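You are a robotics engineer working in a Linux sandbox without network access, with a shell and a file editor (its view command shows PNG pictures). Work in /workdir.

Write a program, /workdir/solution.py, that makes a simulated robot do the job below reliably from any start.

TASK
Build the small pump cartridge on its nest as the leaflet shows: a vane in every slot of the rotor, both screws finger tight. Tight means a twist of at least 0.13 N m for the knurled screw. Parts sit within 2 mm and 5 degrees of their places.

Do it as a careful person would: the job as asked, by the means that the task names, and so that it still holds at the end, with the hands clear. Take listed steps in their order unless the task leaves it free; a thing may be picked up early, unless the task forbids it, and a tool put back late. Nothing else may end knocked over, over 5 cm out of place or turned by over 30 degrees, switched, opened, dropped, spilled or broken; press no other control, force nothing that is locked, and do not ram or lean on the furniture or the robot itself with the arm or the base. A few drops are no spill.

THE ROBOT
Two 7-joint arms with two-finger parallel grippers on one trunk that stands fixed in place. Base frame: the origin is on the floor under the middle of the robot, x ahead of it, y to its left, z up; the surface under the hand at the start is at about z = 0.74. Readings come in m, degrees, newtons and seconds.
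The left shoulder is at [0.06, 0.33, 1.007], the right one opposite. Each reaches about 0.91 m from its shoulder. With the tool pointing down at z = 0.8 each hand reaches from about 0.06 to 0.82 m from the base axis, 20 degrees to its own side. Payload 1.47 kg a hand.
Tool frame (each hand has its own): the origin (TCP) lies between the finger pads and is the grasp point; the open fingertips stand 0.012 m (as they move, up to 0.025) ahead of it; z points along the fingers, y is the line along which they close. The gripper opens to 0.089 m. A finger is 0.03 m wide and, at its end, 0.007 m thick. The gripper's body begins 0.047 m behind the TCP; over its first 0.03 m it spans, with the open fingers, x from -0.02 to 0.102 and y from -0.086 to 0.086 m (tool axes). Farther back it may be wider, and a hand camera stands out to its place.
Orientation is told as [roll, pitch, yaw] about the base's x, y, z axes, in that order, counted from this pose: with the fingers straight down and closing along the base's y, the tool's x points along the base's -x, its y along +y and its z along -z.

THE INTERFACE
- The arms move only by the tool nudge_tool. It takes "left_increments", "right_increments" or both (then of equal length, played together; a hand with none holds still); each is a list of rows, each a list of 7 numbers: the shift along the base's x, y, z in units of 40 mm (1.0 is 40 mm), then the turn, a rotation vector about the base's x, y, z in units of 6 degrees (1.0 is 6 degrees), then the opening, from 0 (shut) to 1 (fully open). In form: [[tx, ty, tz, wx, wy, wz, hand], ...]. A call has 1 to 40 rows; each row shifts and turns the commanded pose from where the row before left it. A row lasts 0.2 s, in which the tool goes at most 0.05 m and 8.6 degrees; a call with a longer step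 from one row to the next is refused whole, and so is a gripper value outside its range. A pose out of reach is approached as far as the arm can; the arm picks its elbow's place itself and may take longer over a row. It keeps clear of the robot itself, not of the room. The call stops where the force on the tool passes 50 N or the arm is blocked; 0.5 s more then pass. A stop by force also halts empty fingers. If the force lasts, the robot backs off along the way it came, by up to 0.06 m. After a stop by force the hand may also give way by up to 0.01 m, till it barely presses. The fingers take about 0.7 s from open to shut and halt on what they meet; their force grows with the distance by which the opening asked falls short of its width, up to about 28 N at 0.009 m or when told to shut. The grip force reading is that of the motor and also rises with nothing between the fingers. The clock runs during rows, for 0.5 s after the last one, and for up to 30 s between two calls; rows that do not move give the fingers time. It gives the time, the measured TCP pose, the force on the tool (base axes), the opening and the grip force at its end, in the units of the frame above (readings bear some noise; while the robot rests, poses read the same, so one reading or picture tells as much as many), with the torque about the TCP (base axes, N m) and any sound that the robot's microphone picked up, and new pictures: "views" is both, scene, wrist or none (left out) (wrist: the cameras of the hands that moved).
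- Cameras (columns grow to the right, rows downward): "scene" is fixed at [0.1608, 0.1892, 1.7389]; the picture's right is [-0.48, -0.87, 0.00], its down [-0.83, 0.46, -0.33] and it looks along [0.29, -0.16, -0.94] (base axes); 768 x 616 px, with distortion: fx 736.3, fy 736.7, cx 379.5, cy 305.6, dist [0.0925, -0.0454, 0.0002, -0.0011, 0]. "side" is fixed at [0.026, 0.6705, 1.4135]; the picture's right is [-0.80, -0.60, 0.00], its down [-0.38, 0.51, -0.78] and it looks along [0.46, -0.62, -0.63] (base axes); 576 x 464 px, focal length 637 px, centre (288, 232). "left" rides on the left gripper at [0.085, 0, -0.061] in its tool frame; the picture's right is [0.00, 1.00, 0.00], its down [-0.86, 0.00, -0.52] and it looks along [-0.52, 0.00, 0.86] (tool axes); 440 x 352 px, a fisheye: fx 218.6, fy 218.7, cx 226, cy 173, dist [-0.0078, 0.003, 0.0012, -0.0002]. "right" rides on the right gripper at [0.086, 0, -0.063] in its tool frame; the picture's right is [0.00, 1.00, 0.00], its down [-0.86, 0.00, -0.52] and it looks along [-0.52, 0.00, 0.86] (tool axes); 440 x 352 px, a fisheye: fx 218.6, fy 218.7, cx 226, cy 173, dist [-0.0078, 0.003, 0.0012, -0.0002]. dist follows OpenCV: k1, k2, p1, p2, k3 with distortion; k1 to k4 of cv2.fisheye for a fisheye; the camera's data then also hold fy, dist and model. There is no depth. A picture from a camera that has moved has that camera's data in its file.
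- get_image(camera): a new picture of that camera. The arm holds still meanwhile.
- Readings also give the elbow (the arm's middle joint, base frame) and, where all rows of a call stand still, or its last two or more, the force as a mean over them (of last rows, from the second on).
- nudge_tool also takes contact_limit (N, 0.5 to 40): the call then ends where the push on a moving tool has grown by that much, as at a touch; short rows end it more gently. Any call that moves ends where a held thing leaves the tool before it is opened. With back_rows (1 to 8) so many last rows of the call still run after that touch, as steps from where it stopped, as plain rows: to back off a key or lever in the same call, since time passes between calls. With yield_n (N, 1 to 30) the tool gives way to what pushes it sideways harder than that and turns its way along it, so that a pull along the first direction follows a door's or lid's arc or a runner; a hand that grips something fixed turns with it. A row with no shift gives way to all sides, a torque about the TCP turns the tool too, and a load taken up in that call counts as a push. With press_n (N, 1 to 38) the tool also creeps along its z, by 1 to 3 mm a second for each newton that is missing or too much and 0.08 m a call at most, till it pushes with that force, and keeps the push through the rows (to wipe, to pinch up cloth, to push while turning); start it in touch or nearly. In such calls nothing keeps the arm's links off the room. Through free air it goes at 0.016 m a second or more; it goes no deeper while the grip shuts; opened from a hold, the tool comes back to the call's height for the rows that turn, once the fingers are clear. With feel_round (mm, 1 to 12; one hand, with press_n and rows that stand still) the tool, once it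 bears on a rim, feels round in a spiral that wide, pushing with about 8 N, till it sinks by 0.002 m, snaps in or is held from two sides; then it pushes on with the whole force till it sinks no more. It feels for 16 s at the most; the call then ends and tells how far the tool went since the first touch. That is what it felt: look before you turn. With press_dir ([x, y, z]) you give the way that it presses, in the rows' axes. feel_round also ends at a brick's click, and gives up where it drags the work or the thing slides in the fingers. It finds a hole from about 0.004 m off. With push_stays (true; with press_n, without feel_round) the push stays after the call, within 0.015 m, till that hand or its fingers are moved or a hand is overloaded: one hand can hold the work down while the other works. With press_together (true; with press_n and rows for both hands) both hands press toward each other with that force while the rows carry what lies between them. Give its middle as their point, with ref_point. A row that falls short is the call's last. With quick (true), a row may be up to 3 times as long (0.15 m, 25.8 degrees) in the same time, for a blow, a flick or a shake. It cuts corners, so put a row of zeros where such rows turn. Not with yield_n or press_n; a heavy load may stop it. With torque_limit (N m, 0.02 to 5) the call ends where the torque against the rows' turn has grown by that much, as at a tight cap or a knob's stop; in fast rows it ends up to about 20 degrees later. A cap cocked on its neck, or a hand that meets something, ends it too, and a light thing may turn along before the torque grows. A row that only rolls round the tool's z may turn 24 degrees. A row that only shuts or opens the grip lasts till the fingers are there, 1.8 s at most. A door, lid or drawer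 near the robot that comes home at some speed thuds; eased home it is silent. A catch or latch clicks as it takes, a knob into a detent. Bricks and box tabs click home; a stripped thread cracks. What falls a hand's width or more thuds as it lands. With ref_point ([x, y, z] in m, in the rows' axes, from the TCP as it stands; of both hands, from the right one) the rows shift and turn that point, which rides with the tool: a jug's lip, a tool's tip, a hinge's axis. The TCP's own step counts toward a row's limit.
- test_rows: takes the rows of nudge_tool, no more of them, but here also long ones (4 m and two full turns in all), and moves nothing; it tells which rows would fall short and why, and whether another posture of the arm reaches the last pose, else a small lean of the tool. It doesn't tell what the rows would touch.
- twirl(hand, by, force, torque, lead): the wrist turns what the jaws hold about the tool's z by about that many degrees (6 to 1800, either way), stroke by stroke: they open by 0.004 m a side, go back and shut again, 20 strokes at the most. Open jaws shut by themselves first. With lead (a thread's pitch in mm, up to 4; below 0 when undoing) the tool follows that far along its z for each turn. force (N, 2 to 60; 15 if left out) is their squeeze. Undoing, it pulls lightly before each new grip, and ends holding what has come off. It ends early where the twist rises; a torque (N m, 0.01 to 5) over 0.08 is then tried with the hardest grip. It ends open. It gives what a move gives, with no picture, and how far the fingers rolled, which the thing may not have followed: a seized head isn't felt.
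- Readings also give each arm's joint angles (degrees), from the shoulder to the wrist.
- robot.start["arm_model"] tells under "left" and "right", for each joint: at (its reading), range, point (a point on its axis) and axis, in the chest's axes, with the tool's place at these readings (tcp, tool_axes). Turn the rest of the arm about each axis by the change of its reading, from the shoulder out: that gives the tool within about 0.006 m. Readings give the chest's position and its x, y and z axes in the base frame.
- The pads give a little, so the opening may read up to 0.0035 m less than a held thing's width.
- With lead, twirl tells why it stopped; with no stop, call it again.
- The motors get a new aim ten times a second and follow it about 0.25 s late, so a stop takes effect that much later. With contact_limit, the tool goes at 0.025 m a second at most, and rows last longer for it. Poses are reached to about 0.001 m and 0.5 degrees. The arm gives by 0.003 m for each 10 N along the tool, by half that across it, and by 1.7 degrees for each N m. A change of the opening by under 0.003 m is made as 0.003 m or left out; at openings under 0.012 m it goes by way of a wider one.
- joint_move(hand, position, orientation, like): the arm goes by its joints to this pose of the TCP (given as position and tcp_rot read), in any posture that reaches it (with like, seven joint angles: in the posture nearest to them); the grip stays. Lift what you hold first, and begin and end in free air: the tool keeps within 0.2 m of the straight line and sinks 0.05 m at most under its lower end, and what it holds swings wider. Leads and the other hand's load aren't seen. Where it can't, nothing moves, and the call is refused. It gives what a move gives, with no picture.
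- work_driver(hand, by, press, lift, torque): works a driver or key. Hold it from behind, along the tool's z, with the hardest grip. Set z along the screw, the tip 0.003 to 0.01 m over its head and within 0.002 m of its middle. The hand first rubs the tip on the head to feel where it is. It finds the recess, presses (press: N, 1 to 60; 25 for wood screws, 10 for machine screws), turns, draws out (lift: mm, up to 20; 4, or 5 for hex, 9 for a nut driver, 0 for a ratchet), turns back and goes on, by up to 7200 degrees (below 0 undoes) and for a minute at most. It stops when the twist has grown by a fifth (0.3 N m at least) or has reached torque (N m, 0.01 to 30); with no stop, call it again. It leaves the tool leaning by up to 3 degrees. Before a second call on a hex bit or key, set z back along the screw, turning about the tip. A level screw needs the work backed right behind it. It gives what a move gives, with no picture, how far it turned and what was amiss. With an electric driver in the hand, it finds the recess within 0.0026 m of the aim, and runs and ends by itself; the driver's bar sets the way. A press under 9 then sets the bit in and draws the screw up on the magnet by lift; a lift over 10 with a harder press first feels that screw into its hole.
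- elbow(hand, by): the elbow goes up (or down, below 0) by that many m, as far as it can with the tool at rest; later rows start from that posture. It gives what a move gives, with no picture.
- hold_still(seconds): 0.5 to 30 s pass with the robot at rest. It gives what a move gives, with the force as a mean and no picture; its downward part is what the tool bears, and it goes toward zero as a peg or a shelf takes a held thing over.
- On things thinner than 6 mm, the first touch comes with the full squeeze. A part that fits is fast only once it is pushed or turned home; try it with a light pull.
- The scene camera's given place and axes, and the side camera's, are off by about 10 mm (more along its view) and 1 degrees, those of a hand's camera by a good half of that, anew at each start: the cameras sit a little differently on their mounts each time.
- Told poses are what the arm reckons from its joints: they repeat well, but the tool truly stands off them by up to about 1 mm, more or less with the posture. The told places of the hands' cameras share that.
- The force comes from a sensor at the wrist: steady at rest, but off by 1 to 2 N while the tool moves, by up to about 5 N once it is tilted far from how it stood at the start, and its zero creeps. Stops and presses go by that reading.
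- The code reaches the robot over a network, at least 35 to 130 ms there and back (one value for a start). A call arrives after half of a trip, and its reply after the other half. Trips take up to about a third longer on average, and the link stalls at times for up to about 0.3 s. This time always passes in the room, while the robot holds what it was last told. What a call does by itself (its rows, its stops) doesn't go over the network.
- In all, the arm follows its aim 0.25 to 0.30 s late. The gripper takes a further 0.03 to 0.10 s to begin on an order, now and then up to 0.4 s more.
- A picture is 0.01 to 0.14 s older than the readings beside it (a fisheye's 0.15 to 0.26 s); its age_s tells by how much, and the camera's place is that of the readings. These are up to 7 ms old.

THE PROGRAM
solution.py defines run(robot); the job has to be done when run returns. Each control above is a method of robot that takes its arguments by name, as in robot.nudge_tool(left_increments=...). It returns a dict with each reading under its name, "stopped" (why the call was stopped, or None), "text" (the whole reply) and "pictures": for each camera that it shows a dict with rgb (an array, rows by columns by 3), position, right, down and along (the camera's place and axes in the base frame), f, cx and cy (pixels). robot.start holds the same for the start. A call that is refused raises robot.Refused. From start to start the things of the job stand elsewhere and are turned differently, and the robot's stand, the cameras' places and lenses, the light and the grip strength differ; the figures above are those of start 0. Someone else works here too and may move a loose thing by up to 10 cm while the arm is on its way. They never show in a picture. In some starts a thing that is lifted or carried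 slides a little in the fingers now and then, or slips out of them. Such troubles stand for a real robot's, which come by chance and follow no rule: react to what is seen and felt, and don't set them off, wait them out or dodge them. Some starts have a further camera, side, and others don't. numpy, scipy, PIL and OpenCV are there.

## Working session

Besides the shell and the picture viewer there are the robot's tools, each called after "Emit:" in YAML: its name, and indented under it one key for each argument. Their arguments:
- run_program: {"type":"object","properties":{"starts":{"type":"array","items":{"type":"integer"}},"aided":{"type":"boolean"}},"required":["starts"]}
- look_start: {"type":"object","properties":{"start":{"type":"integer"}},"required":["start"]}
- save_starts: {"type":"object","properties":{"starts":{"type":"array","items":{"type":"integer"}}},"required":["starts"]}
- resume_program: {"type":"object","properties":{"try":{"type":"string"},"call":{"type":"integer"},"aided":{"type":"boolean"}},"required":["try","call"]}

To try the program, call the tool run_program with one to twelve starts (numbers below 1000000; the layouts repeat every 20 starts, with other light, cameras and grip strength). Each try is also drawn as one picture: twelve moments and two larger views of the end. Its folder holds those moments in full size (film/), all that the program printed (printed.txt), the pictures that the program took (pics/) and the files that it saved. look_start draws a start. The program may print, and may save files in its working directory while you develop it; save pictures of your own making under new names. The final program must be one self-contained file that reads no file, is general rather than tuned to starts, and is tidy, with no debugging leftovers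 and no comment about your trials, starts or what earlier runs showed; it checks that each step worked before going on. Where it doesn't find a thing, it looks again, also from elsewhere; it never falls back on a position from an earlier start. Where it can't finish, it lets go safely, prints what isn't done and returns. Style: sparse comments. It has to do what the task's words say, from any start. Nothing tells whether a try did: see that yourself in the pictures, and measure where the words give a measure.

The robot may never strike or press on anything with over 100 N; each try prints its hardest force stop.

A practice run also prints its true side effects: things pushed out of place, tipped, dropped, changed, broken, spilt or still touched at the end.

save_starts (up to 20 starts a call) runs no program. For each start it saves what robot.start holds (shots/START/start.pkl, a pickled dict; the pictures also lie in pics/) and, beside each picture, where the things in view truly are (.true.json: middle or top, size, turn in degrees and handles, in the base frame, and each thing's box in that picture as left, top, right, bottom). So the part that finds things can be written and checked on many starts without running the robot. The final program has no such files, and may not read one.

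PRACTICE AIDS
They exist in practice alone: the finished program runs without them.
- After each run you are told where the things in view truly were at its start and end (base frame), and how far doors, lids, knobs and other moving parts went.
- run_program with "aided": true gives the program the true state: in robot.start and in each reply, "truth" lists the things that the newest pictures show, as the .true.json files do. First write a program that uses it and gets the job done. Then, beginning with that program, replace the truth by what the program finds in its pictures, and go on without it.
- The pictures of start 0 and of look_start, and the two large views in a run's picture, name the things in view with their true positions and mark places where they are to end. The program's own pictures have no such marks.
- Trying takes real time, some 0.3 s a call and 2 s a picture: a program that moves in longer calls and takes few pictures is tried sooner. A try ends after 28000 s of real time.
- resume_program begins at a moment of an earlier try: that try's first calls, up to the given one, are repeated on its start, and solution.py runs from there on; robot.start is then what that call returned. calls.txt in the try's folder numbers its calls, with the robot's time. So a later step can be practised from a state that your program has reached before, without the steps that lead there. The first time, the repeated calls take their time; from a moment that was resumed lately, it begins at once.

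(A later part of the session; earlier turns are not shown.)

```bash
cd /workdir && cat src/a_shapes.py src/b_vision.py
```

```text
"""Builds the small pump cartridge on its nest. Lengths are in mm, angles in degrees."""
import collections
import contextlib
import functools
import itertools
import math

import cv2
import numpy as np
from scipy.optimize import least_squares
from scipy.spatial.transform import Rotation

TABLE = 740.0
UP = np.array([0.0, 0.0, 1.0])


# ---------------------------------------------------------------- frames

def turn(vector):
    return Rotation.from_rotvec(np.asarray(vector, float), degrees=True).as_matrix()


def frame(position=(0, 0, 0), rotation=np.eye(3)):
    pose = np.eye(4)
    pose[:3, :3], pose[:3, 3] = rotation, position
    return pose


def flat(x=0.0, y=0.0, z=0.0, yaw=0.0):
    return frame((x, y, z), turn((0, 0, yaw)))


def twist(six):
    return frame(six[:3], turn(six[3:6]))


def untwist(pose):
    return np.r_[pose[:3, 3], Rotation.from_matrix(pose[:3, :3]).as_rotvec(degrees=True)]


def inverse(pose):
    return frame(-pose[:3, :3].T @ pose[:3, 3], pose[:3, :3].T)


def apply(pose, points):
    return np.asarray(points, float) @ pose[:3, :3].T + pose[:3, 3]


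def shifted(pose, by):
    return frame(pose[:3, 3] + by, pose[:3, :3])


def bearing(vector):
    return math.degrees(math.atan2(vector[1], vector[0]))


def yaw_of(pose):
    return bearing(pose[:3, 0])


def lean_of(pose):
    return math.degrees(math.acos(np.clip(pose[2, 2], -1, 1)))


def polar(radius, angle):
    return np.array([radius * math.cos(math.radians(angle)), radius * math.sin(math.radians(angle)), 0.0])


def wrap(angle, period=360.0):
    return (angle + period / 2) % period - period / 2


def apart(a, b):
    return float(np.hypot(*(a[:2, 3] - b[:2, 3])))


def difference(a, b):
    """The distance and the angle between two poses."""
    return np.linalg.norm(untwist(inverse(a) @ b).reshape(2, 3), axis=1)


def alike(a, b, distance, angle):
    return all(difference(a, b) < (distance, angle))


# ---------------------------------------------------------------- the parts, as edges (point, tangent)

def arc(radius, z, count, centre=(0, 0), span=(0, 360), minor=None):
    a = np.radians(span[0] + (span[1] - span[0]) * (np.arange(count) + 0.5) / count)
    minor = minor or radius
    along = np.stack([-radius * np.sin(a), minor * np.cos(a), 0 * a], 1)
    points = np.stack([centre[0] + radius * np.cos(a), centre[1] + minor * np.sin(a), z + 0 * a], 1)
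    return np.hstack([points, along / np.linalg.norm(along, axis=1, keepdims=True)])


def line(a, b, count):
    a, b = np.array(a, float), np.array(b, float)
    steps = (np.arange(count)[:, None] + 0.5) / count
    return np.hstack([a + steps * (b - a), np.tile((b - a) / np.linalg.norm(b - a), (count, 1))])


def moved(pose, edges):
    return np.hstack([apply(pose, edges[:, :3]), edges[:, 3:] @ pose[:3, :3].T])


def around(count, *edges):
    return np.vstack([moved(flat(yaw=360 * k / count), np.vstack(edges)) for k in range(count)])


def rectangle(a, b, z, counts, corner):
    return around(2, line((a - corner, b, z), (corner - a, b, z), counts[0]),
                  line((a, corner - b, z), (a, b - corner, z), counts[1]))


def brim(edges, cap):
    """Edges between a wall, which faces to their right, and a top (cap 1) or a bottom (cap -1)."""
    return np.hstack([edges, np.cross(edges[:, 3:], UP), np.tile(cap * UP, (len(edges), 1))])


def brims(edges, foot, top):
    return [brim(moved(flat(z=z), edges), cap) for z, cap in ((foot, -1), (top, 1))]


def corner_post(x, y, foot, top, count):
    return np.hstack([line((x, y, foot), (x, y, top), count), np.tile([np.sign(x), 0, 0, 0, np.sign(y), 0], (count, 1))])


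class Shape:
    """Edges on top; creases (edges with the normals of both faces), which count where they are outline; upright
    cylinders (x, y, radius, foot, top) whose flanks show; and such cylinders that hide what is behind them."""

    def __init__(self, edges, period, creases=(), flanks=(), solids=()):
        self.edges, self.creases = np.vstack([np.zeros((0, 6)), *edges]), np.vstack([np.zeros((0, 12)), *creases])
        self.period, self.flanks, self.solids = period, list(flanks), list(solids)
        self.points = np.vstack([self.edges[:, :3], self.creases[:, :3]])
        self.radius, self.middle = np.hypot(*self.points[:, :2].T).max(), UP * self.points[:, 2].max() / 2

    def seen_from(self, eye):
        facing = np.einsum("nij,nj->ni", self.creases[:, 6:].reshape(-1, 2, 3), eye - self.creases[:, :3]) > 0
        ray = eye - self.edges[:, :3]
        edges = [self.edges[ray[:, 2] > 0.2 * np.hypot(*ray[:, :2].T)], self.creases[facing[:, 0] != facing[:, 1], :6]]
        for x, y, radius, foot, top in self.flanks:
            distance = max(np.hypot(eye[0] - x, eye[1] - y), radius + 1e-3)
            for sign in (-1, 1):
                at = polar(radius, bearing(eye - (x, y, 0)) + sign * math.degrees(math.acos(radius / distance)))
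                edges.append(line(at + (x, y, foot), at + (x, y, top), max(2, int((top - foot) / 2))))
        edges = np.vstack(edges)
        return edges[~hidden(edges[:, :3], eye, self.solids)]

    def beyond(self, edges):
        """Where the long sides of a slender part would run on past its ends; no edge should be there."""
        half = self.middle[2]
        sides = edges[(np.abs(edges[:, 5]) > 0.5) & (self.radius < half)]
        sides = np.vstack([moved(flat(z=z), sides) for z in (-2 * half - 4, 2 * half + 4)])
        return sides[np.abs(sides[:, 2] - half) < half + 22]


def hidden(points, eye, solids):
    result = np.zeros(len(points), bool)
    ray = eye - points
    rise = np.where(np.abs(ray[:, 2]) < 1e-6, 1e-6, ray[:, 2])
    for x, y, radius, foot, top in solids:
        ends = np.sort([(foot - points[:, 2]) / rise, (top - 0.3 - points[:, 2]) / rise], axis=0)
        offset = points[:, :2] - (x, y)
        nearest = -(offset * ray[:, :2]).sum(1) / np.maximum((ray[:, :2] ** 2).sum(1), 1e-9)
        at = np.clip(nearest, np.maximum(ends[0], 0), ends[1])
        result |= (ends[1] > 0) & (np.hypot(*(offset + at[:, None] * ray[:, :2]).T) < radius - 0.2)
    return result


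RIM, HOLE_CIRCLE = 41.5, 35.3
DOWEL_ANGLES, SCREW_ANGLES = (90, 270), (45, 225)


def holes(z, radius):
    return around(2, *[arc(radius, z, 12, polar(HOLE_CIRCLE, a)) for a in (45, 90)])


def notched_rim(z):
    return around(2, arc(RIM, z, 36, span=(21, 159)), line((29.5, 13.4, z), (38, 13.4, z), 4),
                  line((28.1, -11, z), (28.1, 11, z), 8), line((38, -13.4, z), (29.5, -13.4, z), 4))


NEST = Shape([rectangle(69.7, 49.8, 8.1, (28, 20), 7), arc(43.7, 27.5, 70), arc(5.2, 63.4, 12),
              around(2, arc(23.2, 27.5, 10, span=(-42, 42)), line((11, 18.3, 27.5), (-11, 18.3, 27.5), 8))],
             180, flanks=[(0, 0, 43.7, 10, 26)], solids=[(0, 0, 43.7, 8, 27.5), (0, 0, 7.5, 27.5, 61)])
PLATE = Shape([notched_rim(21.1), holes(21.1, 3.4), arc(8.6, 21.1, 20)], 180)
RING = Shape([arc(RIM, 24, 80), moved(flat(yaw=135), arc(30.8, 24, 56, minor=27.7)), holes(24, 3.3)],
             180, [brim(arc(RIM, 0.3, 70), -1)], flanks=[(0, 0, RIM, 2, 22)])
ROTOR = Shape([arc(8.05, 24, 20),
               around(10, arc(26.4, 24, 4, span=(8, 28)), line((17, 2.35, 24), (25.5, 2.35, 24), 4),
                      line((25.5, -2.35, 24), (17, -2.35, 24), 4), line((15.25, -1, 24), (15.25, 1, 24), 2))], 36)
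COVER = Shape([notched_rim(12.1), holes(12.1, 3.4), arc(8.07, 26.1, 20), arc(18.9, 26.1, 32)],
              180, solids=[(0, 0, 19.0, 12, 26.1)])

VANE = Shape([rectangle(5.2, 1.7, 23.8, (8, 3), 0.5)], 180)
DOWEL = Shape([arc(2.4, 53, 12)], 1, flanks=[(0, 0, 3, 20, 52)])
SCREW = Shape([arc(9.0, 70.7, 24)], 1, flanks=[(0, 0, 9.2, 54, 69), (0, 0, 5.75, 39, 52), (0, 0, 2.9, 19, 37)],
              solids=[(0, 0, 9.0, 53, 70), (0, 0, 5.6, 38, 53)])
LOOSE_VANE = Shape([], 180, brims(rectangle(5.35, 1.85, 0, (6, 2), 0.5), 0.15, 23.85)
                   + [corner_post(x, y, 1, 23, 11) for x in (-5.35, 5.35) for y in (-1.85, 1.85)])
LOOSE_DOWEL = Shape([], 1, brims(arc(2.0, 0, 10), 0.4, 52.6), [(0, 0, 2.7, 1, 52)])
LOOSE_SCREW = Shape([], 1, [brim(arc(8.8, 70.4, 24), 1), brim(arc(2.6, 0.2, 10), -1)],
                    [(0, 0, 8.8, 54, 69), (0, 0, 5.3, 39, 52), (0, 0, 2.7, 1, 37)],
                    [(0, 0, 8.7, 53, 70), (0, 0, 5.2, 38, 53), (0, 0, 2.6, 0, 38)])

VANE_POCKETS = [flat(x, y, 5) for x in (-20, 20) for y in (-68, -34, 0, 34, 68)]
DOWEL_POCKETS = [flat(x, 0, 5) for x in (-60, -20)]
SCREW_POCKETS = [flat(x, 0, 5) for x in (20, 60)]
VANE_TRAY = Shape([], 180, brims(rectangle(37.85, 87.8, 0, (20, 34), 4), 1, 12.8))
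PIN_TRAY = Shape([], 180, brims(rectangle(77.85, 24.9, 0, (32, 16), 4), 1, 22.4))


# ---------------------------------------------------------------- pictures

class View:
    def __init__(self, picture, pose=None):
        u, _, vt = np.linalg.svd(np.column_stack([picture[k] for k in ("right", "down", "along")]))
        self.told = frame(1000 * np.asarray(picture["position"], float), u @ vt)
        self.pose = self.told if pose is None else pose
        self.focal = np.array([picture["f"], picture.get("fy", picture["f"])], float)
        self.centre = np.array([picture["cx"], picture["cy"]], float)
        self.lens = np.r_[np.asarray(picture.get("dist", []), float), np.zeros(5)]
        self.fisheye = picture.get("model") == "fisheye"
        rgb = np.asarray(picture["rgb"], np.float32)
        self.rgb = rgb * (160 / max(np.percentile(rgb, 70), 20)).astype(np.float32)
        self.usable = np.zeros(rgb.shape[:2], np.uint8)
        self.usable[4:-4, 4:-4] = 1
        self.posts = None
        if self.fisheye:
            rows, columns = np.indices(rgb.shape[:2])
            self.usable[np.hypot(columns - self.centre[0], rows - self.centre[1]) > self.focal[0]] = 0

    def pixels(self, local):
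        k = self.lens
        if self.fisheye:
            r = np.hypot(local[..., 0], local[..., 1]) + 1e-9
            t = np.arctan2(r, local[..., 2])
            t2 = t * t
            scale = t * (1 + t2 * (k[0] + t2 * (k[1] + t2 * (k[2] + t2 * k[3])))) / r
            return local[..., :2] * scale[..., None] * self.focal + self.centre
        x, y = (np.clip(local[..., i] / np.maximum(local[..., 2], 1), -1, 1) for i in (0, 1))
        r2 = x * x + y * y
        scale = 1 + r2 * (k[0] + r2 * (k[1] + r2 * k[4]))
        return self.centre + self.focal * np.stack([x * scale + 2 * k[2] * x * y + k[3] * (r2 + 2 * x * x),
                                                    y * scale + k[2] * (r2 + 2 * y * y) + 2 * k[3] * x * y], -1)

    def project(self, points):
        return self.pixels(apply(inverse(self.pose), points))

    def index(self, pixels):
        index = np.clip(np.round(pixels), 0, np.array(self.usable.shape[::-1]) - 1).astype(int)
        return index[..., 1], index[..., 0]

    def shows(self, pixels):
        return self.usable[self.index(pixels)] > 0

    def edges(self, shape, pose):
        """The edges of a shape that show, for its pose in the camera's frame; posts hide what is behind them."""
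        edges = shape.seen_from(inverse(pose)[:3, 3])
        edges = edges[self.shows(self.pixels(apply(pose, edges[:, :3])))]
        if self.posts is None or not len(edges):
            return edges
        points = apply(self.pose @ pose, edges[:, :3])
        ray = (self.pose[:3, 3] - points) / (self.pose[2, 3] - points[:, 2:])
        beside, above = gaps((points + np.arange(2.5, 90, 4)[:, None, None] * ray).reshape(-1, 3), self.posts)
        return edges[~((beside < 0) & (above < 0)).any(1).reshape(-1, len(edges)).any(0)]

    def strokes(self, edges):
        """For edges in the camera's frame: their pixels and directions."""
        at = self.pixels(edges[:, :3])
        along = self.pixels(edges[:, :3] + 0.05 * edges[:, 3:]) - at
        return at, along / (np.linalg.norm(along, axis=1, keepdims=True) + 1e-12)

    def field(self):
        return edge_field(self.rgb, self.usable, 0.8)

    def sample(self, pixels, method=cv2.INTER_LINEAR):
        pixels = pixels.astype(np.float32)
        return cv2.remap(self.rgb, pixels[..., 0], pixels[..., 1], method, borderMode=cv2.BORDER_REPLICATE)

    def mask(self, points, margin=2):
        hull = cv2.convexHull(np.round(self.project(points)).astype(np.int32))
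        cv2.fillConvexPoly(self.usable, hull, 0)
        cv2.polylines(self.usable, [hull], True, 0, 2 * margin + 1)

    def discount(self, shape, pose):
        """Leaves out the edges of a known thing, so that they are not taken for another's."""
        edges = moved(pose, self.edges(shape, inverse(self.pose) @ pose))
        ends = self.project(edges[:, None, :3] + np.array([[-2.0], [2.0]]) * edges[:, None, 3:])
        cv2.polylines(self.usable, np.round(16 * ends).astype(np.int32), False, 0, 2, shift=4)

    def plan(self, centre, z, half, step):
        """The picture laid on a level plane: columns run along x, rows along y."""
        x, y = np.meshgrid(*[centre[i] + step * np.arange(-half[i], half[i] + 1) for i in (0, 1)])
        pixels = self.project(np.stack([x, y, z + 0 * x], -1))
        return self.sample(pixels), self.shows(pixels)


def edge_field(picture, valid, spread=0.0, soft=4.0):
    """Edge directions as doubled angles, so that it does not matter which side is the brighter."""
    picture = cv2.GaussianBlur(picture, (0, 0), 0.8)
    gx, gy = (cv2.Sobel(picture, cv2.CV_32F, *order) / 8 for order in ((1, 0), (0, 1)))
    field = np.dstack([(gx * gx - gy * gy).mean(2), 2 * (gx * gy).mean(2)])
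    if spread:
        field = cv2.GaussianBlur(field, (0, 0), spread)
    return field * (valid / (np.linalg.norm(field, axis=2) + soft * soft))[..., None].astype(np.float32)


def stamp(edges, half, step):
    kernel = np.zeros((2 * half + 1, 2 * half + 1, 2), np.float32)
    angle = 2 * np.arctan2(edges[:, 4], edges[:, 3])
    value = -np.stack([np.cos(angle), np.sin(angle)], 1)
    at = edges[:, :2] / step + half
    low = np.floor(at).astype(int)
    for corner in itertools.product((0, 1), repeat=2):
        share = np.abs(1 - np.array(corner) - (at - low)).prod(1, keepdims=True)
        np.add.at(kernel, (low[:, 1] + corner[1], low[:, 0] + corner[0]), value * share)
    return kernel


def peaks(best, best_yaw, centre, step, z, gap, count):
    found = []
    for _ in range(count):
        row, column = np.unravel_index(best.argmax(), best.shape)
        x, y = np.array(centre[:2]) + step * (np.array([column, row]) - np.array(best.shape[::-1]) // 2)
        found.append((float(best[row, column]), flat(x, y, z, best_yaw[row, column])))
        cv2.circle(best, (int(column), int(row)), int(gap / step), -1.0, -1)
    return found


def search(view, shape, centre, reach, step, z=TABLE, yaws=None, count=1):
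    """The best level poses of a shape within reach of a centre, each with its score."""
    half = int(shape.radius / step) + 2
    window = np.ceil(np.broadcast_to(reach, 2) / step).astype(int)
    if yaws is None:
        yaws = np.linspace(0, shape.period, int(math.radians(shape.period) * shape.radius / step / 2) + 1, False)
    layers = [(edge_field(*view.plan(centre, z + height, window + half, step)),
               shape.edges[np.abs(shape.edges[:, 2] - height) < 1e-6])
              for height in np.unique(shape.edges[:, 2].round(6))]
    scores = np.array([sum(cv2.matchTemplate(field, stamp(moved(flat(yaw=yaw), edges), half, step), cv2.TM_CCORR)
                           for field, edges in layers) for yaw in yaws]) / len(shape.edges)
    return peaks(scores.max(0), np.asarray(yaws)[scores.argmax(0)], centre, step, z, 0.6 * shape.radius, count)


def search_blue(view, sides, height, centre, reach, step=2.5, count=2):
    """The best poses of a blue block that stands free on the bench."""
    margin = 10.0
    half = int((np.hypot(*sides) + 1.5 * margin) / step) + 1
    window = np.ceil(np.broadcast_to(reach, 2) / step).astype(int)
    picture, valid = view.plan(centre, TABLE + 0.7 * height, window + half, step)
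    blueness = (picture[..., 2] - picture[..., 0]) / (picture[..., 2] + picture[..., 0] + 20)
    blue = (np.clip((blueness - np.median(blueness[valid]) - 0.08) / 0.1, 0, 1) * valid).astype(np.float32)
    x, y = step * (np.indices((2 * half + 1,) * 2)[::-1] - half)
    yaws, scores = np.arange(0, 180, 3.0), []
    for yaw in yaws:
        c, s = polar(1, yaw)[:2]
        outside = np.maximum(np.abs(c * x + s * y) - sides[0], np.abs(c * y - s * x) - sides[1])
        inner, border = outside < 0, (outside > 2) & (outside < margin)
        kernel = inner / inner.sum() - border / border.sum()
        scores.append(cv2.matchTemplate(blue, kernel.astype(np.float32), cv2.TM_CCORR))
    scores = np.array(scores)
    return peaks(scores.max(0), yaws[scores.argmax(0)], centre, step, TABLE, 60, count)


def trace(view, edges, radius):
    """For edges in the camera's frame: the nearest edge in the picture, its normal and a weight."""
    at, along = view.strokes(edges)
    normal = np.stack([along[:, 1], -along[:, 0]], 1)
    steps = np.arange(-radius - 1, radius + 1.01, 0.25)
    across = at[:, None] + steps[None, :, None] * normal[:, None]
    profile = sum(view.sample(across + k * along[:, None], cv2.INTER_CUBIC) for k in (-0.8, 0, 0.8)) / 3
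    slope = np.sqrt(((profile[:, 4:] - profile[:, :-4]) ** 2).mean(2))
    steps = steps[2:-2]
    crest = np.zeros(slope.shape, bool)
    crest[:, 1:-1] = (slope[:, 1:-1] >= slope[:, 2:]) & (slope[:, 1:-1] >= slope[:, :-2])
    merit = crest * np.sqrt(slope) * np.exp(-0.5 * (steps / (0.9 * radius)) ** 2)
    rows, best = np.arange(len(at)), np.clip(merit.argmax(1), 1, len(steps) - 2)
    before, peak, after = (slope[rows, best + k] for k in (-1, 0, 1))
    offset = steps[best] + 0.25 * np.clip(0.5 * (before - after) / (before - 2 * peak + after - 1e-9), -1, 1)
    weight = crest[rows, best] * np.clip((peak - 3) / 12, 0, 1)
    return at + offset[:, None] * normal, normal, weight


def refine(sights, spread, radii, start=None):
    """Fits parameters (zero expected, within spread) so that shapes meet the edges in pictures.

    A sight is (view, shape, function from the parameters to the shape's pose in the camera's frame).
    Returns the parameters and the share of the visible edges that were met."""
    spread = np.asarray(spread, float)
    x = np.zeros(len(spread)) if start is None else np.array(start, float)
    share = 0.0
    for radius in radii:
        jacobians, misses, weights = [], [], []
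        for view, shape, locate in sights:
            pose = locate(x)
            edges = view.edges(shape, pose)
            if len(edges) < 3:
                continue
            target, normal, weight = trace(view, moved(pose, edges), radius)
            miss = [((view.pixels(apply(p, edges[:, :3])) - target) * normal).sum(1)
                    for p in [pose] + [locate(x + 1e-3 * unit) for unit in np.eye(len(x))]]
            jacobians.append((np.array(miss[1:]) - miss[0]).T / 1e-3)
            misses.append(miss[0])
            weights.append(weight)
        if not misses:
            return x, 0.0
        jacobian, miss, weight = np.vstack(jacobians), np.concatenate(misses), np.concatenate(weights)
        change = np.zeros(len(x))
        for _ in range(6):
            trust = weight / (1 + ((miss + jacobian @ change) / (0.3 * radius)) ** 2)
            change = -np.linalg.solve(jacobian.T @ (jacobian * trust[:, None]) + np.diag(spread ** -2.0),
                                      jacobian.T @ (trust * miss) + x / spread ** 2)
        x = x + change
        share = float(np.mean((np.abs(miss + jacobian @ change) < 0.7) & (weight > 0.15)))
    return x, share


def fit(views, shape, guess, spread, radii=(4, 3, 2, 1.5, 1.5)):
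    """The pose of one shape near a guess; spread is (x, y, z, roll, pitch, yaw) in the shape's frame."""
    sights = [(view, shape, lambda x, local=inverse(view.pose) @ guess: local @ twist(x)) for view in views]
    x, share = refine(sights, spread, radii)
    return guess @ twist(x), share


def fit_loose(views, shape, guess, spread, radii=(3, 2, 1.5, 1.5)):
    """The pose of a shape in any attitude, and how well it is borne out; spread is in the base's axes."""
    middle = frame(apply(guess, shape.middle))

    def pose(x):
        return middle @ twist(x) @ inverse(middle) @ guess

    x, share = refine([(view, shape, lambda x, eye=inverse(view.pose): eye @ pose(x)) for view in views], spread, radii)
    return pose(x), math.sqrt(share * max(evidence(views, shape, pose(x)), 0))


def evidence(views, shape, pose):
    """How well the pictures' edges run along those of a shape, on all its sides: 1 at best, about 0 by chance."""
    total, count = np.zeros(6), np.zeros(6)
    for view in views:
        local = inverse(view.pose) @ pose
        own = view.edges(shape, local)
        edges = np.vstack([own, shape.beyond(own)])
        at, along = view.strokes(moved(local, edges))
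        field = view.field[view.index(at)]
        agreement = field[:, 0] * (along[:, 1] ** 2 - along[:, 0] ** 2) - 2 * field[:, 1] * along.prod(1)
        left = np.cross(edges[:, :3], inverse(local)[:3, 3])[:, 2] > 0
        side = np.where(np.abs(edges[:, 5]) > 0.5, 2 + left, edges[:, 2] > shape.middle[2])
        side[len(own):] += 2
        total += np.bincount(side, agreement, 6)
        count += np.bincount(side, minlength=6)
    mean, sides = total[:4].sum() / (count[:4].sum() + 0.4 * len(shape.points)), total / (count + 3)
    if len(shape.edges):
        return mean
    return (mean + sides[:4][count[:4] > 3].min(initial=mean)) / 2 - 0.6 * max(sides[4:].min(), 0)


class Stack:
    """The edges that several views show on level planes round a place. Only true edges coincide."""

    def __init__(self, views, centre, reach, step):
        self.views, self.centre, self.step = views, np.asarray(centre[:2], float), step
        self.window, self.margin, self.layers = int(reach / step), int(60 / step), {}
        rows, columns = np.indices((2 * self.window + 1,) * 2) - self.window
        self.grid = np.stack([centre[0] + step * columns, centre[1] + step * rows, 0.0 * rows], -1)

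    def layer(self, z):
        if z not in self.layers:
            plans = [view.plan(self.centre, z, [self.window + self.margin] * 2, self.step) for view in self.views]
            seen = np.maximum(sum(valid.astype(np.float32) for _, valid in plans), len(plans) / 2)
            self.layers[z] = cv2.split(sum(edge_field(*plan) for plan in plans) / seen[..., None])
        return self.layers[z]

    def search(self, shape, rest, period, allowed, gap, count):
        """The best poses that differ from one pose by a shift along the bench and a turn about the vertical."""
        edges = np.vstack([shape.seen_from(apply(inverse(rest), polar(300, a) + UP * (TABLE + 700))) for a in (45, 225)])
        edges = np.unique(edges, axis=0)
        edges = np.vstack([np.c_[moved(rest, part), np.full(len(part), weight)]
                           for part, weight in ((edges, 1), (shape.beyond(edges), -0.7))])
        edges = edges[(np.abs(edges[:, 5]) < 0.75) & (edges[:, 2] > TABLE - 1)]
        edges = edges[::len(edges) // 80 + 1]
        rows, columns = (np.flatnonzero(allowed.any(axis)) for axis in (1, 0))
        box = np.s_[rows[0]:rows[-1] + 1, columns[0]:columns[-1] + 1]
        radius = np.hypot(*edges[:, :2].T).max()
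        yaws = np.linspace(0, period, int(math.radians(period) * radius / self.step / 1.5) + 1, False)
        scores = np.zeros((len(yaws), *allowed[box].shape), np.float32)
        for score, yaw in zip(scores, yaws):
            for (x, y, z, u, v, _), weight in zip(moved(flat(yaw=yaw), edges[:, :6]), edges[:, 6]):
                row, column = (self.margin + round(value / self.step) for value in (y, x))
                for field, factor in zip(self.layer(2 * round(z / 2)), (v * v - u * u, -2 * u * v)):
                    cv2.scaleAdd(field[row:, column:][box], weight * factor, score, score)
        best, best_yaw = np.full(allowed.shape, -1e3, np.float32), np.zeros(allowed.shape)
        best[box], best_yaw[box] = np.where(allowed[box], scores.max(0), -1e3), yaws[scores.argmax(0)]
        return [pose @ rest for score, pose in peaks(best, best_yaw, self.centre, self.step, 0, gap, count) if score > 0]
```

```bash
cd /workdir && cat src/c_arm.py src/d_things.py
```

```text
# ---------------------------------------------------------------- the arms
# A hand's frame has its origin at the TCP, z up the fingers, y along the closing line, the camera at -x.

OPEN = 88.8
REACH, WRIST = 648.5, 247.0
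HIGH = TABLE + 190
BODY = [((-106, -60), (-22, 22), (44, 70)), ((-60, 24), (-48, 48), (47, 80)), ((24, 60), (-20, 20), (79, 130))]


class Trouble(Exception):
    pass


class Lost(Trouble):
    """The part is not where it was thought to be."""


class Stuck(Trouble):
    """Nothing more can be done with the part for now."""


class Cramped(Stuck):
    """There is no room for the fingers at the part."""


class Short(Stuck):
    """The arm cannot take up a pose; another way may do."""


def fingertip(width):
    """How far the fingertips stand below the TCP."""
    return float(np.interp(width, (0, 9, 22, 44, 66, 78, 89), (24.3, 24.8, 24.8, 23.3, 19.5, 16.2, 12.0)))


def block(x, y, z, counts=(2, 2, 2)):
    return np.array(list(itertools.product(*[np.linspace(*span, n) for span, n in zip((x, y, z), counts)])))


def hand_boxes(width, tip=None):
    tip, half = -(tip or fingertip(width)), width / 2
    return [((-x, x), (s * half, s * (half + y)), z) for s in (-1, 1)
            for x, y, z in ((15, 7, (tip, tip + 20)), (16, 13, (tip + 17, tip + 45)), (18, 43, (tip + 38, 50)))]


def hand_points(width, opening):
    """The underside and the back of a hand that shuts from an opening to a width."""
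    boxes = hand_boxes(width)[::3] + hand_boxes(opening) + BODY
    points = [line((15, y, -22), (19, y, 44), 10)[:, :3]
              for y in np.linspace(-1, 1, 7 if opening < 40 else 2) * (opening / 2 + 7)]
    points += [arc(45, z, 7, span=(-90, 90))[:, :3] for z in range(80, 300, 15)]
    for x, y, z in boxes:
        step = 3 if z[0] < 0 else 7
        points.append(block(x, y, z, [int(abs(b - a) / step) + 2 for a, b in (x, y)] + [1]))
    return np.vstack(points)


def split(pose):
    """A rotation as a lean (rotation vector) after a yaw."""
    axis = np.cross(UP, pose[:3, 2])
    lean = axis / (np.linalg.norm(axis) + 1e-12) * lean_of(pose)
    return lean, yaw_of(turn(-lean) @ pose[:3, :3])


class Arm:
    def __init__(self, robot, side):
        self.robot, self.side = robot, side
        self.sign = 1 if side == "left" else -1
        chest = 1000 * np.array(robot.start["chest position"])
        self.shoulder = chest + 1000 * np.array(robot.start["arm_model"][side]["point"][0])
        self.read(robot.start)
        self.mount = inverse(self.pose) @ View(robot.start["pictures"][side]).told
        self.opening = min(self.width, OPEN)
        self.aim, self.readings, self.barred = self.pose, 1, []
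        self.load, self.grasped, self.gape, self.nest = None, 0.0, OPEN, None

    def read(self, reply):
        def value(name):
            return np.array(reply[f"{self.side}_{name}"], float)
        self.pose = frame(1000 * value("position"), Rotation.from_euler("xyz", value("tcp_rot"), degrees=True).as_matrix())
        self.force, self.torque = value("wrist_force"), value("wrist_torque")
        self.width, self.joints = 1000 * float(value("gripper_width")), value("joint angles")
        self.reply = reply
        return reply

    def heading(self, pose):
        return bearing(pose[:3, 3] - self.shoulder)

    def winding(self, pose):
        """The turn of the last joint from its stop, 0 to 360."""
        return (self.sign * (split(pose)[1] - self.heading(pose))) % 360

    def slack(self, pose):
        """How much farther the arm could stretch at this pose."""
        offset = apply(pose, UP * WRIST) - self.shoulder
        along = offset @ pose[:3, 2]
        return REACH - math.hypot(along, np.linalg.norm(offset - along * pose[:3, 2]) - 76)

    def reaches(self, pose, slack=12):
        outward = pose[:3, 2] @ polar(1, self.heading(pose))
        from_other_arm = np.hypot(*(apply(pose, UP * WRIST) - self.shoulder * (1, -1, 1))[:2])
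        return (self.slack(pose) > slack and 20 < self.winding(pose) < 335 and abs(outward) < 0.5
                and from_other_arm > 250 and not any(alike(pose, barred, 70, 20) for barred in self.barred))

    def rows_to(self, goals, speed, spin=8.2):
        rows, pose = [], self.aim
        wound = self.joints[6] + 180 + wrap(self.winding(pose) - self.joints[6] - 180)
        for goal in goals:
            (lean, yaw), (goal_lean, goal_yaw) = split(pose), split(goal)
            swing = self.sign * (self.winding(goal) - wound) + self.heading(goal) - self.heading(pose)
            if abs(wrap(goal_yaw - yaw)) < 10 and abs(swing) > 180 and abs(wrap(wound)) < 15:
                swing = wrap(goal_yaw - yaw)
            wound += self.sign * (swing - self.heading(goal) + self.heading(pose))
            shift = goal[:3, 3] - pose[:3, 3]
            length = max(np.linalg.norm(shift) / speed, math.hypot(swing, np.linalg.norm(goal_lean - lean)) / spin)
            sizes = np.ones(max(1, math.ceil(length)))
            if length > 1:
                sizes = np.r_[0.5, np.ones(math.ceil(length) - 1), 0.5]
            start, previous = pose[:3, 3], pose
            for part in np.cumsum(sizes) / sizes.sum():
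                pose = frame(start + part * shift, turn(lean + part * (goal_lean - lean)) @ turn((0, 0, yaw + part * swing)))
                spun = Rotation.from_matrix(pose[:3, :3] @ previous[:3, :3].T).as_rotvec(degrees=True)
                rows.append([*(pose[:3, 3] - previous[:3, 3]) / 40, *spun / 6, self.opening / OPEN])
                previous = pose
        return rows

    def still(self, count):
        return [[0, 0, 0, 0, 0, 0, self.opening / OPEN]] * count

    def send(self, rows, **options):
        """Plays rows and keeps track of the commanded pose, round which the joints' steps scatter the true one."""
        for first in range(0, len(rows), 40):
            part = np.array(rows[first:first + 40], float)
            self.read(self.robot.nudge_tool(**{f"{self.side}_increments": part.tolist()}, **options))
            stopped, path = self.reply["stopped"], [self.aim]
            for row in np.repeat(part / 10, 10, axis=0):
                path.append(frame(path[-1][:3, 3] + 40 * row[:3], turn(6 * row[3:6]) @ path[-1][:3, :3]))
            self.aim = min(path, key=lambda pose: sum(self.miss(pose))) if stopped else path[-1]
            distance, angle = self.miss(self.aim)
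            if distance > 2.5 and "contact_limit" not in options or angle > 1.5 or "press_n" in options \
                    or "measured" in (stopped or ""):
                self.aim, self.readings = self.pose, 1
            elif np.abs(part[:, :6]).sum() > 0.05 and not options:
                self.readings = min(self.readings + 1, 5)
                self.aim = self.aim @ twist(untwist(inverse(self.aim) @ self.pose) / self.readings)
            if self.load and ("left the tool" in (stopped or "") or self.width < 0.6 * self.grasped):
                raise Lost(f"the {self.load.name} slipped out of the fingers")
            if stopped:
                return stopped

    def go(self, *goals, speed=40, rest=0, **options):
        return self.send(self.rows_to(goals, speed) + self.still(rest), **options)

    def twisted(self):
        return abs(self.joints[0] + self.sign * self.heading(self.pose)) > 50

    def swing(self, goal):
        """Goes high over a goal by the joints, and arrives with the elbow up."""
        if self.aim[2, 3] < HIGH - 5:
            self.rise(HIGH - self.aim[2, 3], 25 if self.load else 40)
        goal = shifted(goal, UP * max(0, HIGH - goal[2, 3]))
        while self.slack(goal) < 10:
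            goal = shifted(goal, -polar(5, self.heading(goal)))
        like = [-self.sign * self.heading(goal), 0, 0, 100, 0, 20, self.winding(goal) - 180]
        try:
            self.read(self.robot.joint_move(hand=self.side, position=(goal[:3, 3] / 1000).tolist(), like=like,
                                            orientation=Rotation.from_matrix(goal[:3, :3]).as_euler("xyz", True).tolist()))
            self.aim, self.readings = self.pose, 1
            log("swing", self.side, self.joints.round(), self.miss(goal)[0].round(1))
        except self.robot.Refused as refusal:
            log("STOP refused", refusal)
            self.go(goal)

    def miss(self, goal):
        return difference(self.pose, goal)

    def settle(self, goal, tolerance=0.35):
        """Tries aims close to the goal until the hand stands over it."""
        nudge = np.zeros(3)
        for attempt in range(6):
            error = (goal[:3, 3] - self.pose[:3, 3]) * (1, 1, 0)
            if np.linalg.norm(error) < tolerance + 0.04 * attempt:
                break
            nudge = 0.6 * (nudge + error)
            self.go(shifted(goal, nudge + UP * 0.4 * (attempt % 3)), speed=10, rest=1)

    def rise(self, by, speed=8, rest=1):
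        self.go(shifted(self.aim, UP * by), speed=speed, rest=rest)

    def push(self, goal, speed=2, limit=6):
        """Goes down to a goal, giving way sideways, until it is there or gets no farther."""
        rest, stalls = self.force, 0
        while stalls < 2:
            height = self.pose[2, 3]
            if not self.go(goal, speed=speed, contact_limit=limit):
                return True
            log("   push", (self.pose[:3, 3] - goal[:3, 3]), self.force - rest, self.torque)
            goal = shifted(goal, 0.12 * (self.force - rest) * (1, 1, 0))
            stalls = stalls + 1 if height - self.pose[2, 3] < 0.6 else 0
            if self.pose[2, 3] - goal[2, 3] < 2.5:
                break
        return False

    def lower(self, height, speed=2, limit=6):
        return self.push(shifted(self.aim, UP * (height - self.aim[2, 3])), speed, limit)

    def feel(self, width):
        self.send(self.still(3), press_n=8, feel_round=width, press_dir=[0, 0, -1])

    def grip(self, opening, rest=1):
        self.opening = float(np.clip(opening, 0, OPEN))
        self.send(self.still(1 + rest))

    def twirl(self, by, torque):
        self.read(self.robot.twirl(hand=self.side, by=by, force=15, torque=torque, lead=math.copysign(1.0, by)))
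        self.aim, self.readings, self.opening = self.pose, 1, self.width
        return self.reply["stopped"]

    def look(self):
        view = View(self.robot.get_image(camera=self.side)["pictures"][self.side], self.pose @ self.mount)
        view.hand = self.pose
        for box in hand_boxes(self.width):
            view.mask(apply(self.pose, block(*box)), 1)
        view.mask(apply(self.pose, block((-40, 40), (-50, 50), (46, 55), (2, 5, 2))))
        return view


# ---------------------------------------------------------------- the things on the bench

def disc(radius, top, x=0, y=0):
    return x, y, 0, 0, radius, top


def slab(half_x, half_y, top, radius=0):
    return 0, 0, half_x - radius, half_y - radius, radius, top


class Kind:
    """bodies are upright rounded boxes. A part is gripped across width, at one of the closing directions and
    offsets along the pads, with the fingertips at height tip. When it has fallen, it is known by its outline."""

    def __init__(self, name, shape, bodies, width=0, opening=0, tip=0, closings=(), offsets=(0,), outline=None, boss=0):
        self.name, self.shape, self.bodies, self.outline = name, shape, bodies, outline or shape
        self.width, self.opening, self.tip, self.closings, self.offsets = width, opening, tip, closings, offsets
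        self.height = max(body[5] for body in bodies)
        underside = shape.points * (1, 1, 0) + UP * boss * (np.hypot(*shape.points[:, :2].T)[:, None] > 23)
        self.hull = np.vstack([shape.points, underside] if outline is None else [outline.points] + [
            arc(radius + 0.3, z, int(2.5 * radius))[:, :3] for _, _, radius, foot, top in outline.flanks
            for z in np.linspace(foot, top, int((top - foot) / 4) + 1)])


ANY = range(0, 180, 10)
BOLTS = [disc(6, 13, x, y) for x in (-58, 58) for y in (-38, 38)]
KINDS = {kind.name: kind for kind in (
    Kind("nest", NEST, [slab(70, 50, 8, 7), disc(43.7, 27.5), disc(7.5, 63.4), *BOLTS]),
    Kind("vane tray", VANE_TRAY, [slab(38, 88, 12.8)]),
    Kind("pin tray", PIN_TRAY, [slab(78, 25, 22.6)]),
    Kind("plate", PLATE, [disc(RIM, 21.1)], 83, OPEN, 11.5, range(30, 151, 10), boss=9),
    Kind("dowel", DOWEL, [disc(3, 53)], 6, 18, 26, ANY, outline=LOOSE_DOWEL),
    Kind("ring", RING, [disc(RIM, 24)], 83, OPEN, 3, ANY),
    Kind("rotor", ROTOR, [disc(26.5, 24)], 53, 65, 11, range(0, 180, 36)),
    Kind("vane", VANE, [slab(5.5, 2, 24)], 4, 14, 10.5, (90,), (-9.5, 0, 9.5), LOOSE_VANE),
    Kind("cover", COVER, [disc(RIM, 12.1), disc(18.9, 26.1)], 37.8, 50, 14.1, ANY),
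    Kind("screw", SCREW, [disc(9.3, 70.7)], 18.5, 30, 54, ANY, outline=LOOSE_SCREW))}
PLATE_TOP, RING_TOP, SCREW_TOP = 40.0, 64.0, 106.3
TIGHT = 0.2

# How a fallen part may lie, as (lean of its axis, spin about it): level on something, or propped against it.
RESTS = {"vane": ([(0, 0), (90, 0), (90, 90)], [(70, 0), (45, 0), (20, 0), (70, 90), (90, 30), (90, 60)]),
         "dowel": ([(0, 0), (90, 0)], [(75, 0), (55, 0)]),
         "screw": ([(83.2, 0)], [(65, 0), (100, 0), (115, 0)])}
DISC_RESTS = ([(0, 0)], [(12, 0), (25, 0), (40, 0), (55, 0)])
HELD, FREE = (3, 3, 0.02, 0.02, 0.02, 8), (4, 4, 4, 12, 12, 12)
VANE_CIRCLE, SLOT_ROOT, RING_BORE = 21.3, 15.25, (30.8, 27.7)


class Thing:
    def __init__(self, name, local=np.eye(4), parent=None):
        self.kind, self.name, self.local, self.parent = KINDS[name], name, local, parent
        self.lost, self.misses, self.sighted, self.guesses = False, [], [], 0

    @property
    def pose(self):
        return self.local if self.parent is None else self.parent.pose @ self.local

    @property
    def hull(self):
        return apply(self.pose, self.kind.hull)

    def put(self, pose, parent=None):
        self.local, self.parent = pose if parent is None else inverse(parent.pose) @ pose, parent

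    def posts(self):
        pose = self.pose
        if lean_of(pose) > 8:
            hull = self.hull
            centre, sides, yaw = cv2.minAreaRect(hull[:, :2].astype(np.float32))
            return [(*centre, math.radians(yaw), sides[0] / 2, sides[1] / 2, 0, hull[:, 2].max())]
        return [(*apply(pose, (x, y, 0))[:2], math.radians(yaw_of(pose)), *sizes, pose[2, 3] + top)
                for x, y, *sizes, top in self.kind.bodies]


class Seat:
    """A place for a part, in the frame of its host. The part meets the host at entry over that place,
    and the fingertips have to stay above floor."""

    def __init__(self, host, local, entry, floor=TABLE):
        self.host, self.local, self.entry, self.floor = host, local, entry, floor

    @property
    def pose(self):
        return self.local if self.host is None else self.host.pose @ self.local


def gaps(points, posts):
    """For every point and post: how far the point is beside the post, and how far above it."""
    dx, dy = (points[:, None, i] - posts[:, i] for i in (0, 1))
    c, s = np.cos(posts[:, 2]), np.sin(posts[:, 2])
    u, v = np.abs(c * dx + s * dy) - posts[:, 3], np.abs(c * dy - s * dx) - posts[:, 4]
    inside = np.minimum(np.maximum(u, v), 0)
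    return np.hypot(np.maximum(u, 0), np.maximum(v, 0)) + inside - posts[:, 5], points[:, None, 2] - posts[:, 6]


def ground(points, posts, margin=0.0):
    """The height of what is under points."""
    return np.where(gaps(points, posts)[0] < margin, posts[:, 6], TABLE).max(1)


def free_by(points, posts):
    return np.minimum(np.maximum(*gaps(points, posts)).min(1), points[:, 2] - TABLE)


def can_rest(points, posts):
    """Whether a solid with these points lies on the bench or on posts, neither in them nor about to fall."""
    gap = free_by(points, posts)
    middle, contacts = points.mean(0), points[gap < 2.5, :2].astype(np.float32)
    return (gap.min() > -2.5 and np.maximum(*gaps(middle[None], posts)).min() > 1 and len(contacts) > 2
            and cv2.pointPolygonTest(cv2.convexHull(contacts), tuple(middle[:2]), True) > -1.5)


def clearance(points, posts):
    """The least gap; heights count threefold, since they are better known."""
    low = points[points[:, 2] < posts[:, 6].max() + 7]
    beside, above = gaps(low, posts[posts[:, 6] > points[:, 2].min() - 5])
    return min(np.maximum(beside, 3 * above).min(initial=20), 3 * (points[:, 2].min() - TABLE))


def lowest_finger(hand, width):
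    return apply(hand, [(x, 0, -fingertip(width)) for x in (-15, 15)])[:, 2].min()


def resting(kind, rotation, x, y, level):
    hull = kind.hull @ rotation.T
    return frame((*((x, y) - (rotation @ kind.outline.middle)[:2]), level - hull[:, 2].min()), rotation)


def end_for_end(part):
    """The poses that describe a part equally well."""
    middle = frame(part.kind.outline.middle)
    return [part.pose @ middle @ twist((0, 0, 0, roll, 0, 0)) @ inverse(middle)
            for roll in ((0,) if part.name == "screw" else (0, 180))]


# ---------------------------------------------------------------- grasps

# The part's pose, the hand's pose in that frame, the width held, the opening on the way, and a cost.
Grasp = collections.namedtuple("Grasp", "part hand width opening cost")


def pads(x, y, z, closing, tilt, width):
    """The hand whose fingertips have their middle at a point."""
    return flat(x, y, z, closing - 90) @ frame(rotation=turn((0, tilt, 0))) @ flat(z=fingertip(width))


def upright_grasps(part):
    kind = part.kind
    for tilt, closing, half, offset, lift in itertools.product(
            (0, 6, -6, 12, -12, 18, -18, 25, -25), kind.closings, (0, 180), kind.offsets,
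            (0, 3.5) if part.name == "vane" else (0,)):
        height = kind.tip + lift + 8 * math.sin(math.radians(abs(tilt)))
        hand = pads(*polar(offset, closing + half - 90)[:2], height, closing + half, tilt, kind.width)
        yield Grasp(part.pose, hand, kind.width, kind.opening, abs(tilt) + 0.2 * abs(offset) + 5 * lift)


def low_hand(corner, axis, width):
    """The hand that lies far over towards an axis, camera up, with the low corner of its fingertips at a point."""
    side = polar(1, bearing(axis) + 90)
    return (frame(corner, np.column_stack([axis, side, np.cross(axis, side)]) @ turn((0, 63, 0)))
            @ frame((-15, 0, fingertip(width))))


def upending_grasps(part):
    """For a part that lies down: low and by one end, so that a quarter turn of the hand stands it up."""
    kind = part.kind
    for pose in end_for_end(part):
        if part.name == "vane" and np.abs(pose[2, :2]).max() < 0.99:
            continue
        width = 11 if part.name == "vane" and abs(pose[2, 1]) > 0.5 else kind.width
        corner = apply(pose, UP * (kind.height - (6.5 if part.name == "vane" else 12)))
        corner[2] = max(part.hull[:, 2].min() + 0.6, corner[2] - 5)
        yield Grasp(pose, inverse(pose) @ low_hand(corner, pose[:3, 2], width), width, width + 10, 0)


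def lifting_grasps(part):
    """For a small part however it lies: from above, by whatever bit of it the fingers can get at."""
    kind, pose = part.kind, part.pose
    if part.name == "vane":
        core, spans = part.hull, [(bearing(axis), width) for axis, width in zip(pose[:3, :3].T, (11, 4, 24))
                                  if abs(axis[2]) < 0.45]
    else:
        core = apply(pose, line(UP * (54 if part.name == "screw" else 1), UP * (kind.height - 1), 30)[:, :3])
        spans = [(bearing(pose[:3, 2]) + 90, kind.width)]
    for (closing, width), half, tilt, offset, lift in itertools.product(
            spans, (0, 180), (0, 4, -4, 12, -12, 25, -25), range(-36, 37, 4), (1, 4, 7, 11, 16, 22)):
        hand = pads(*core.mean(0) + polar(offset, closing + 90), closing + half, tilt, width)
        hand = shifted(hand, UP * (part.hull[:, 2].min() + lift - lowest_finger(hand, width)))
        x, _, z = apply(inverse(hand), core).T
        held = (np.abs(x) < 14.5) & (z > -fingertip(width))
        bite = min(np.ptp(x[held]), 12) * min(z[held].max() + fingertip(width), 5) if held.any() else 0
        if bite > 11:
            yield Grasp(pose, inverse(pose) @ hand, width, width + 10, 300 / bite + 0.3 * abs(tilt) + 0.1 * abs(offset))
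```

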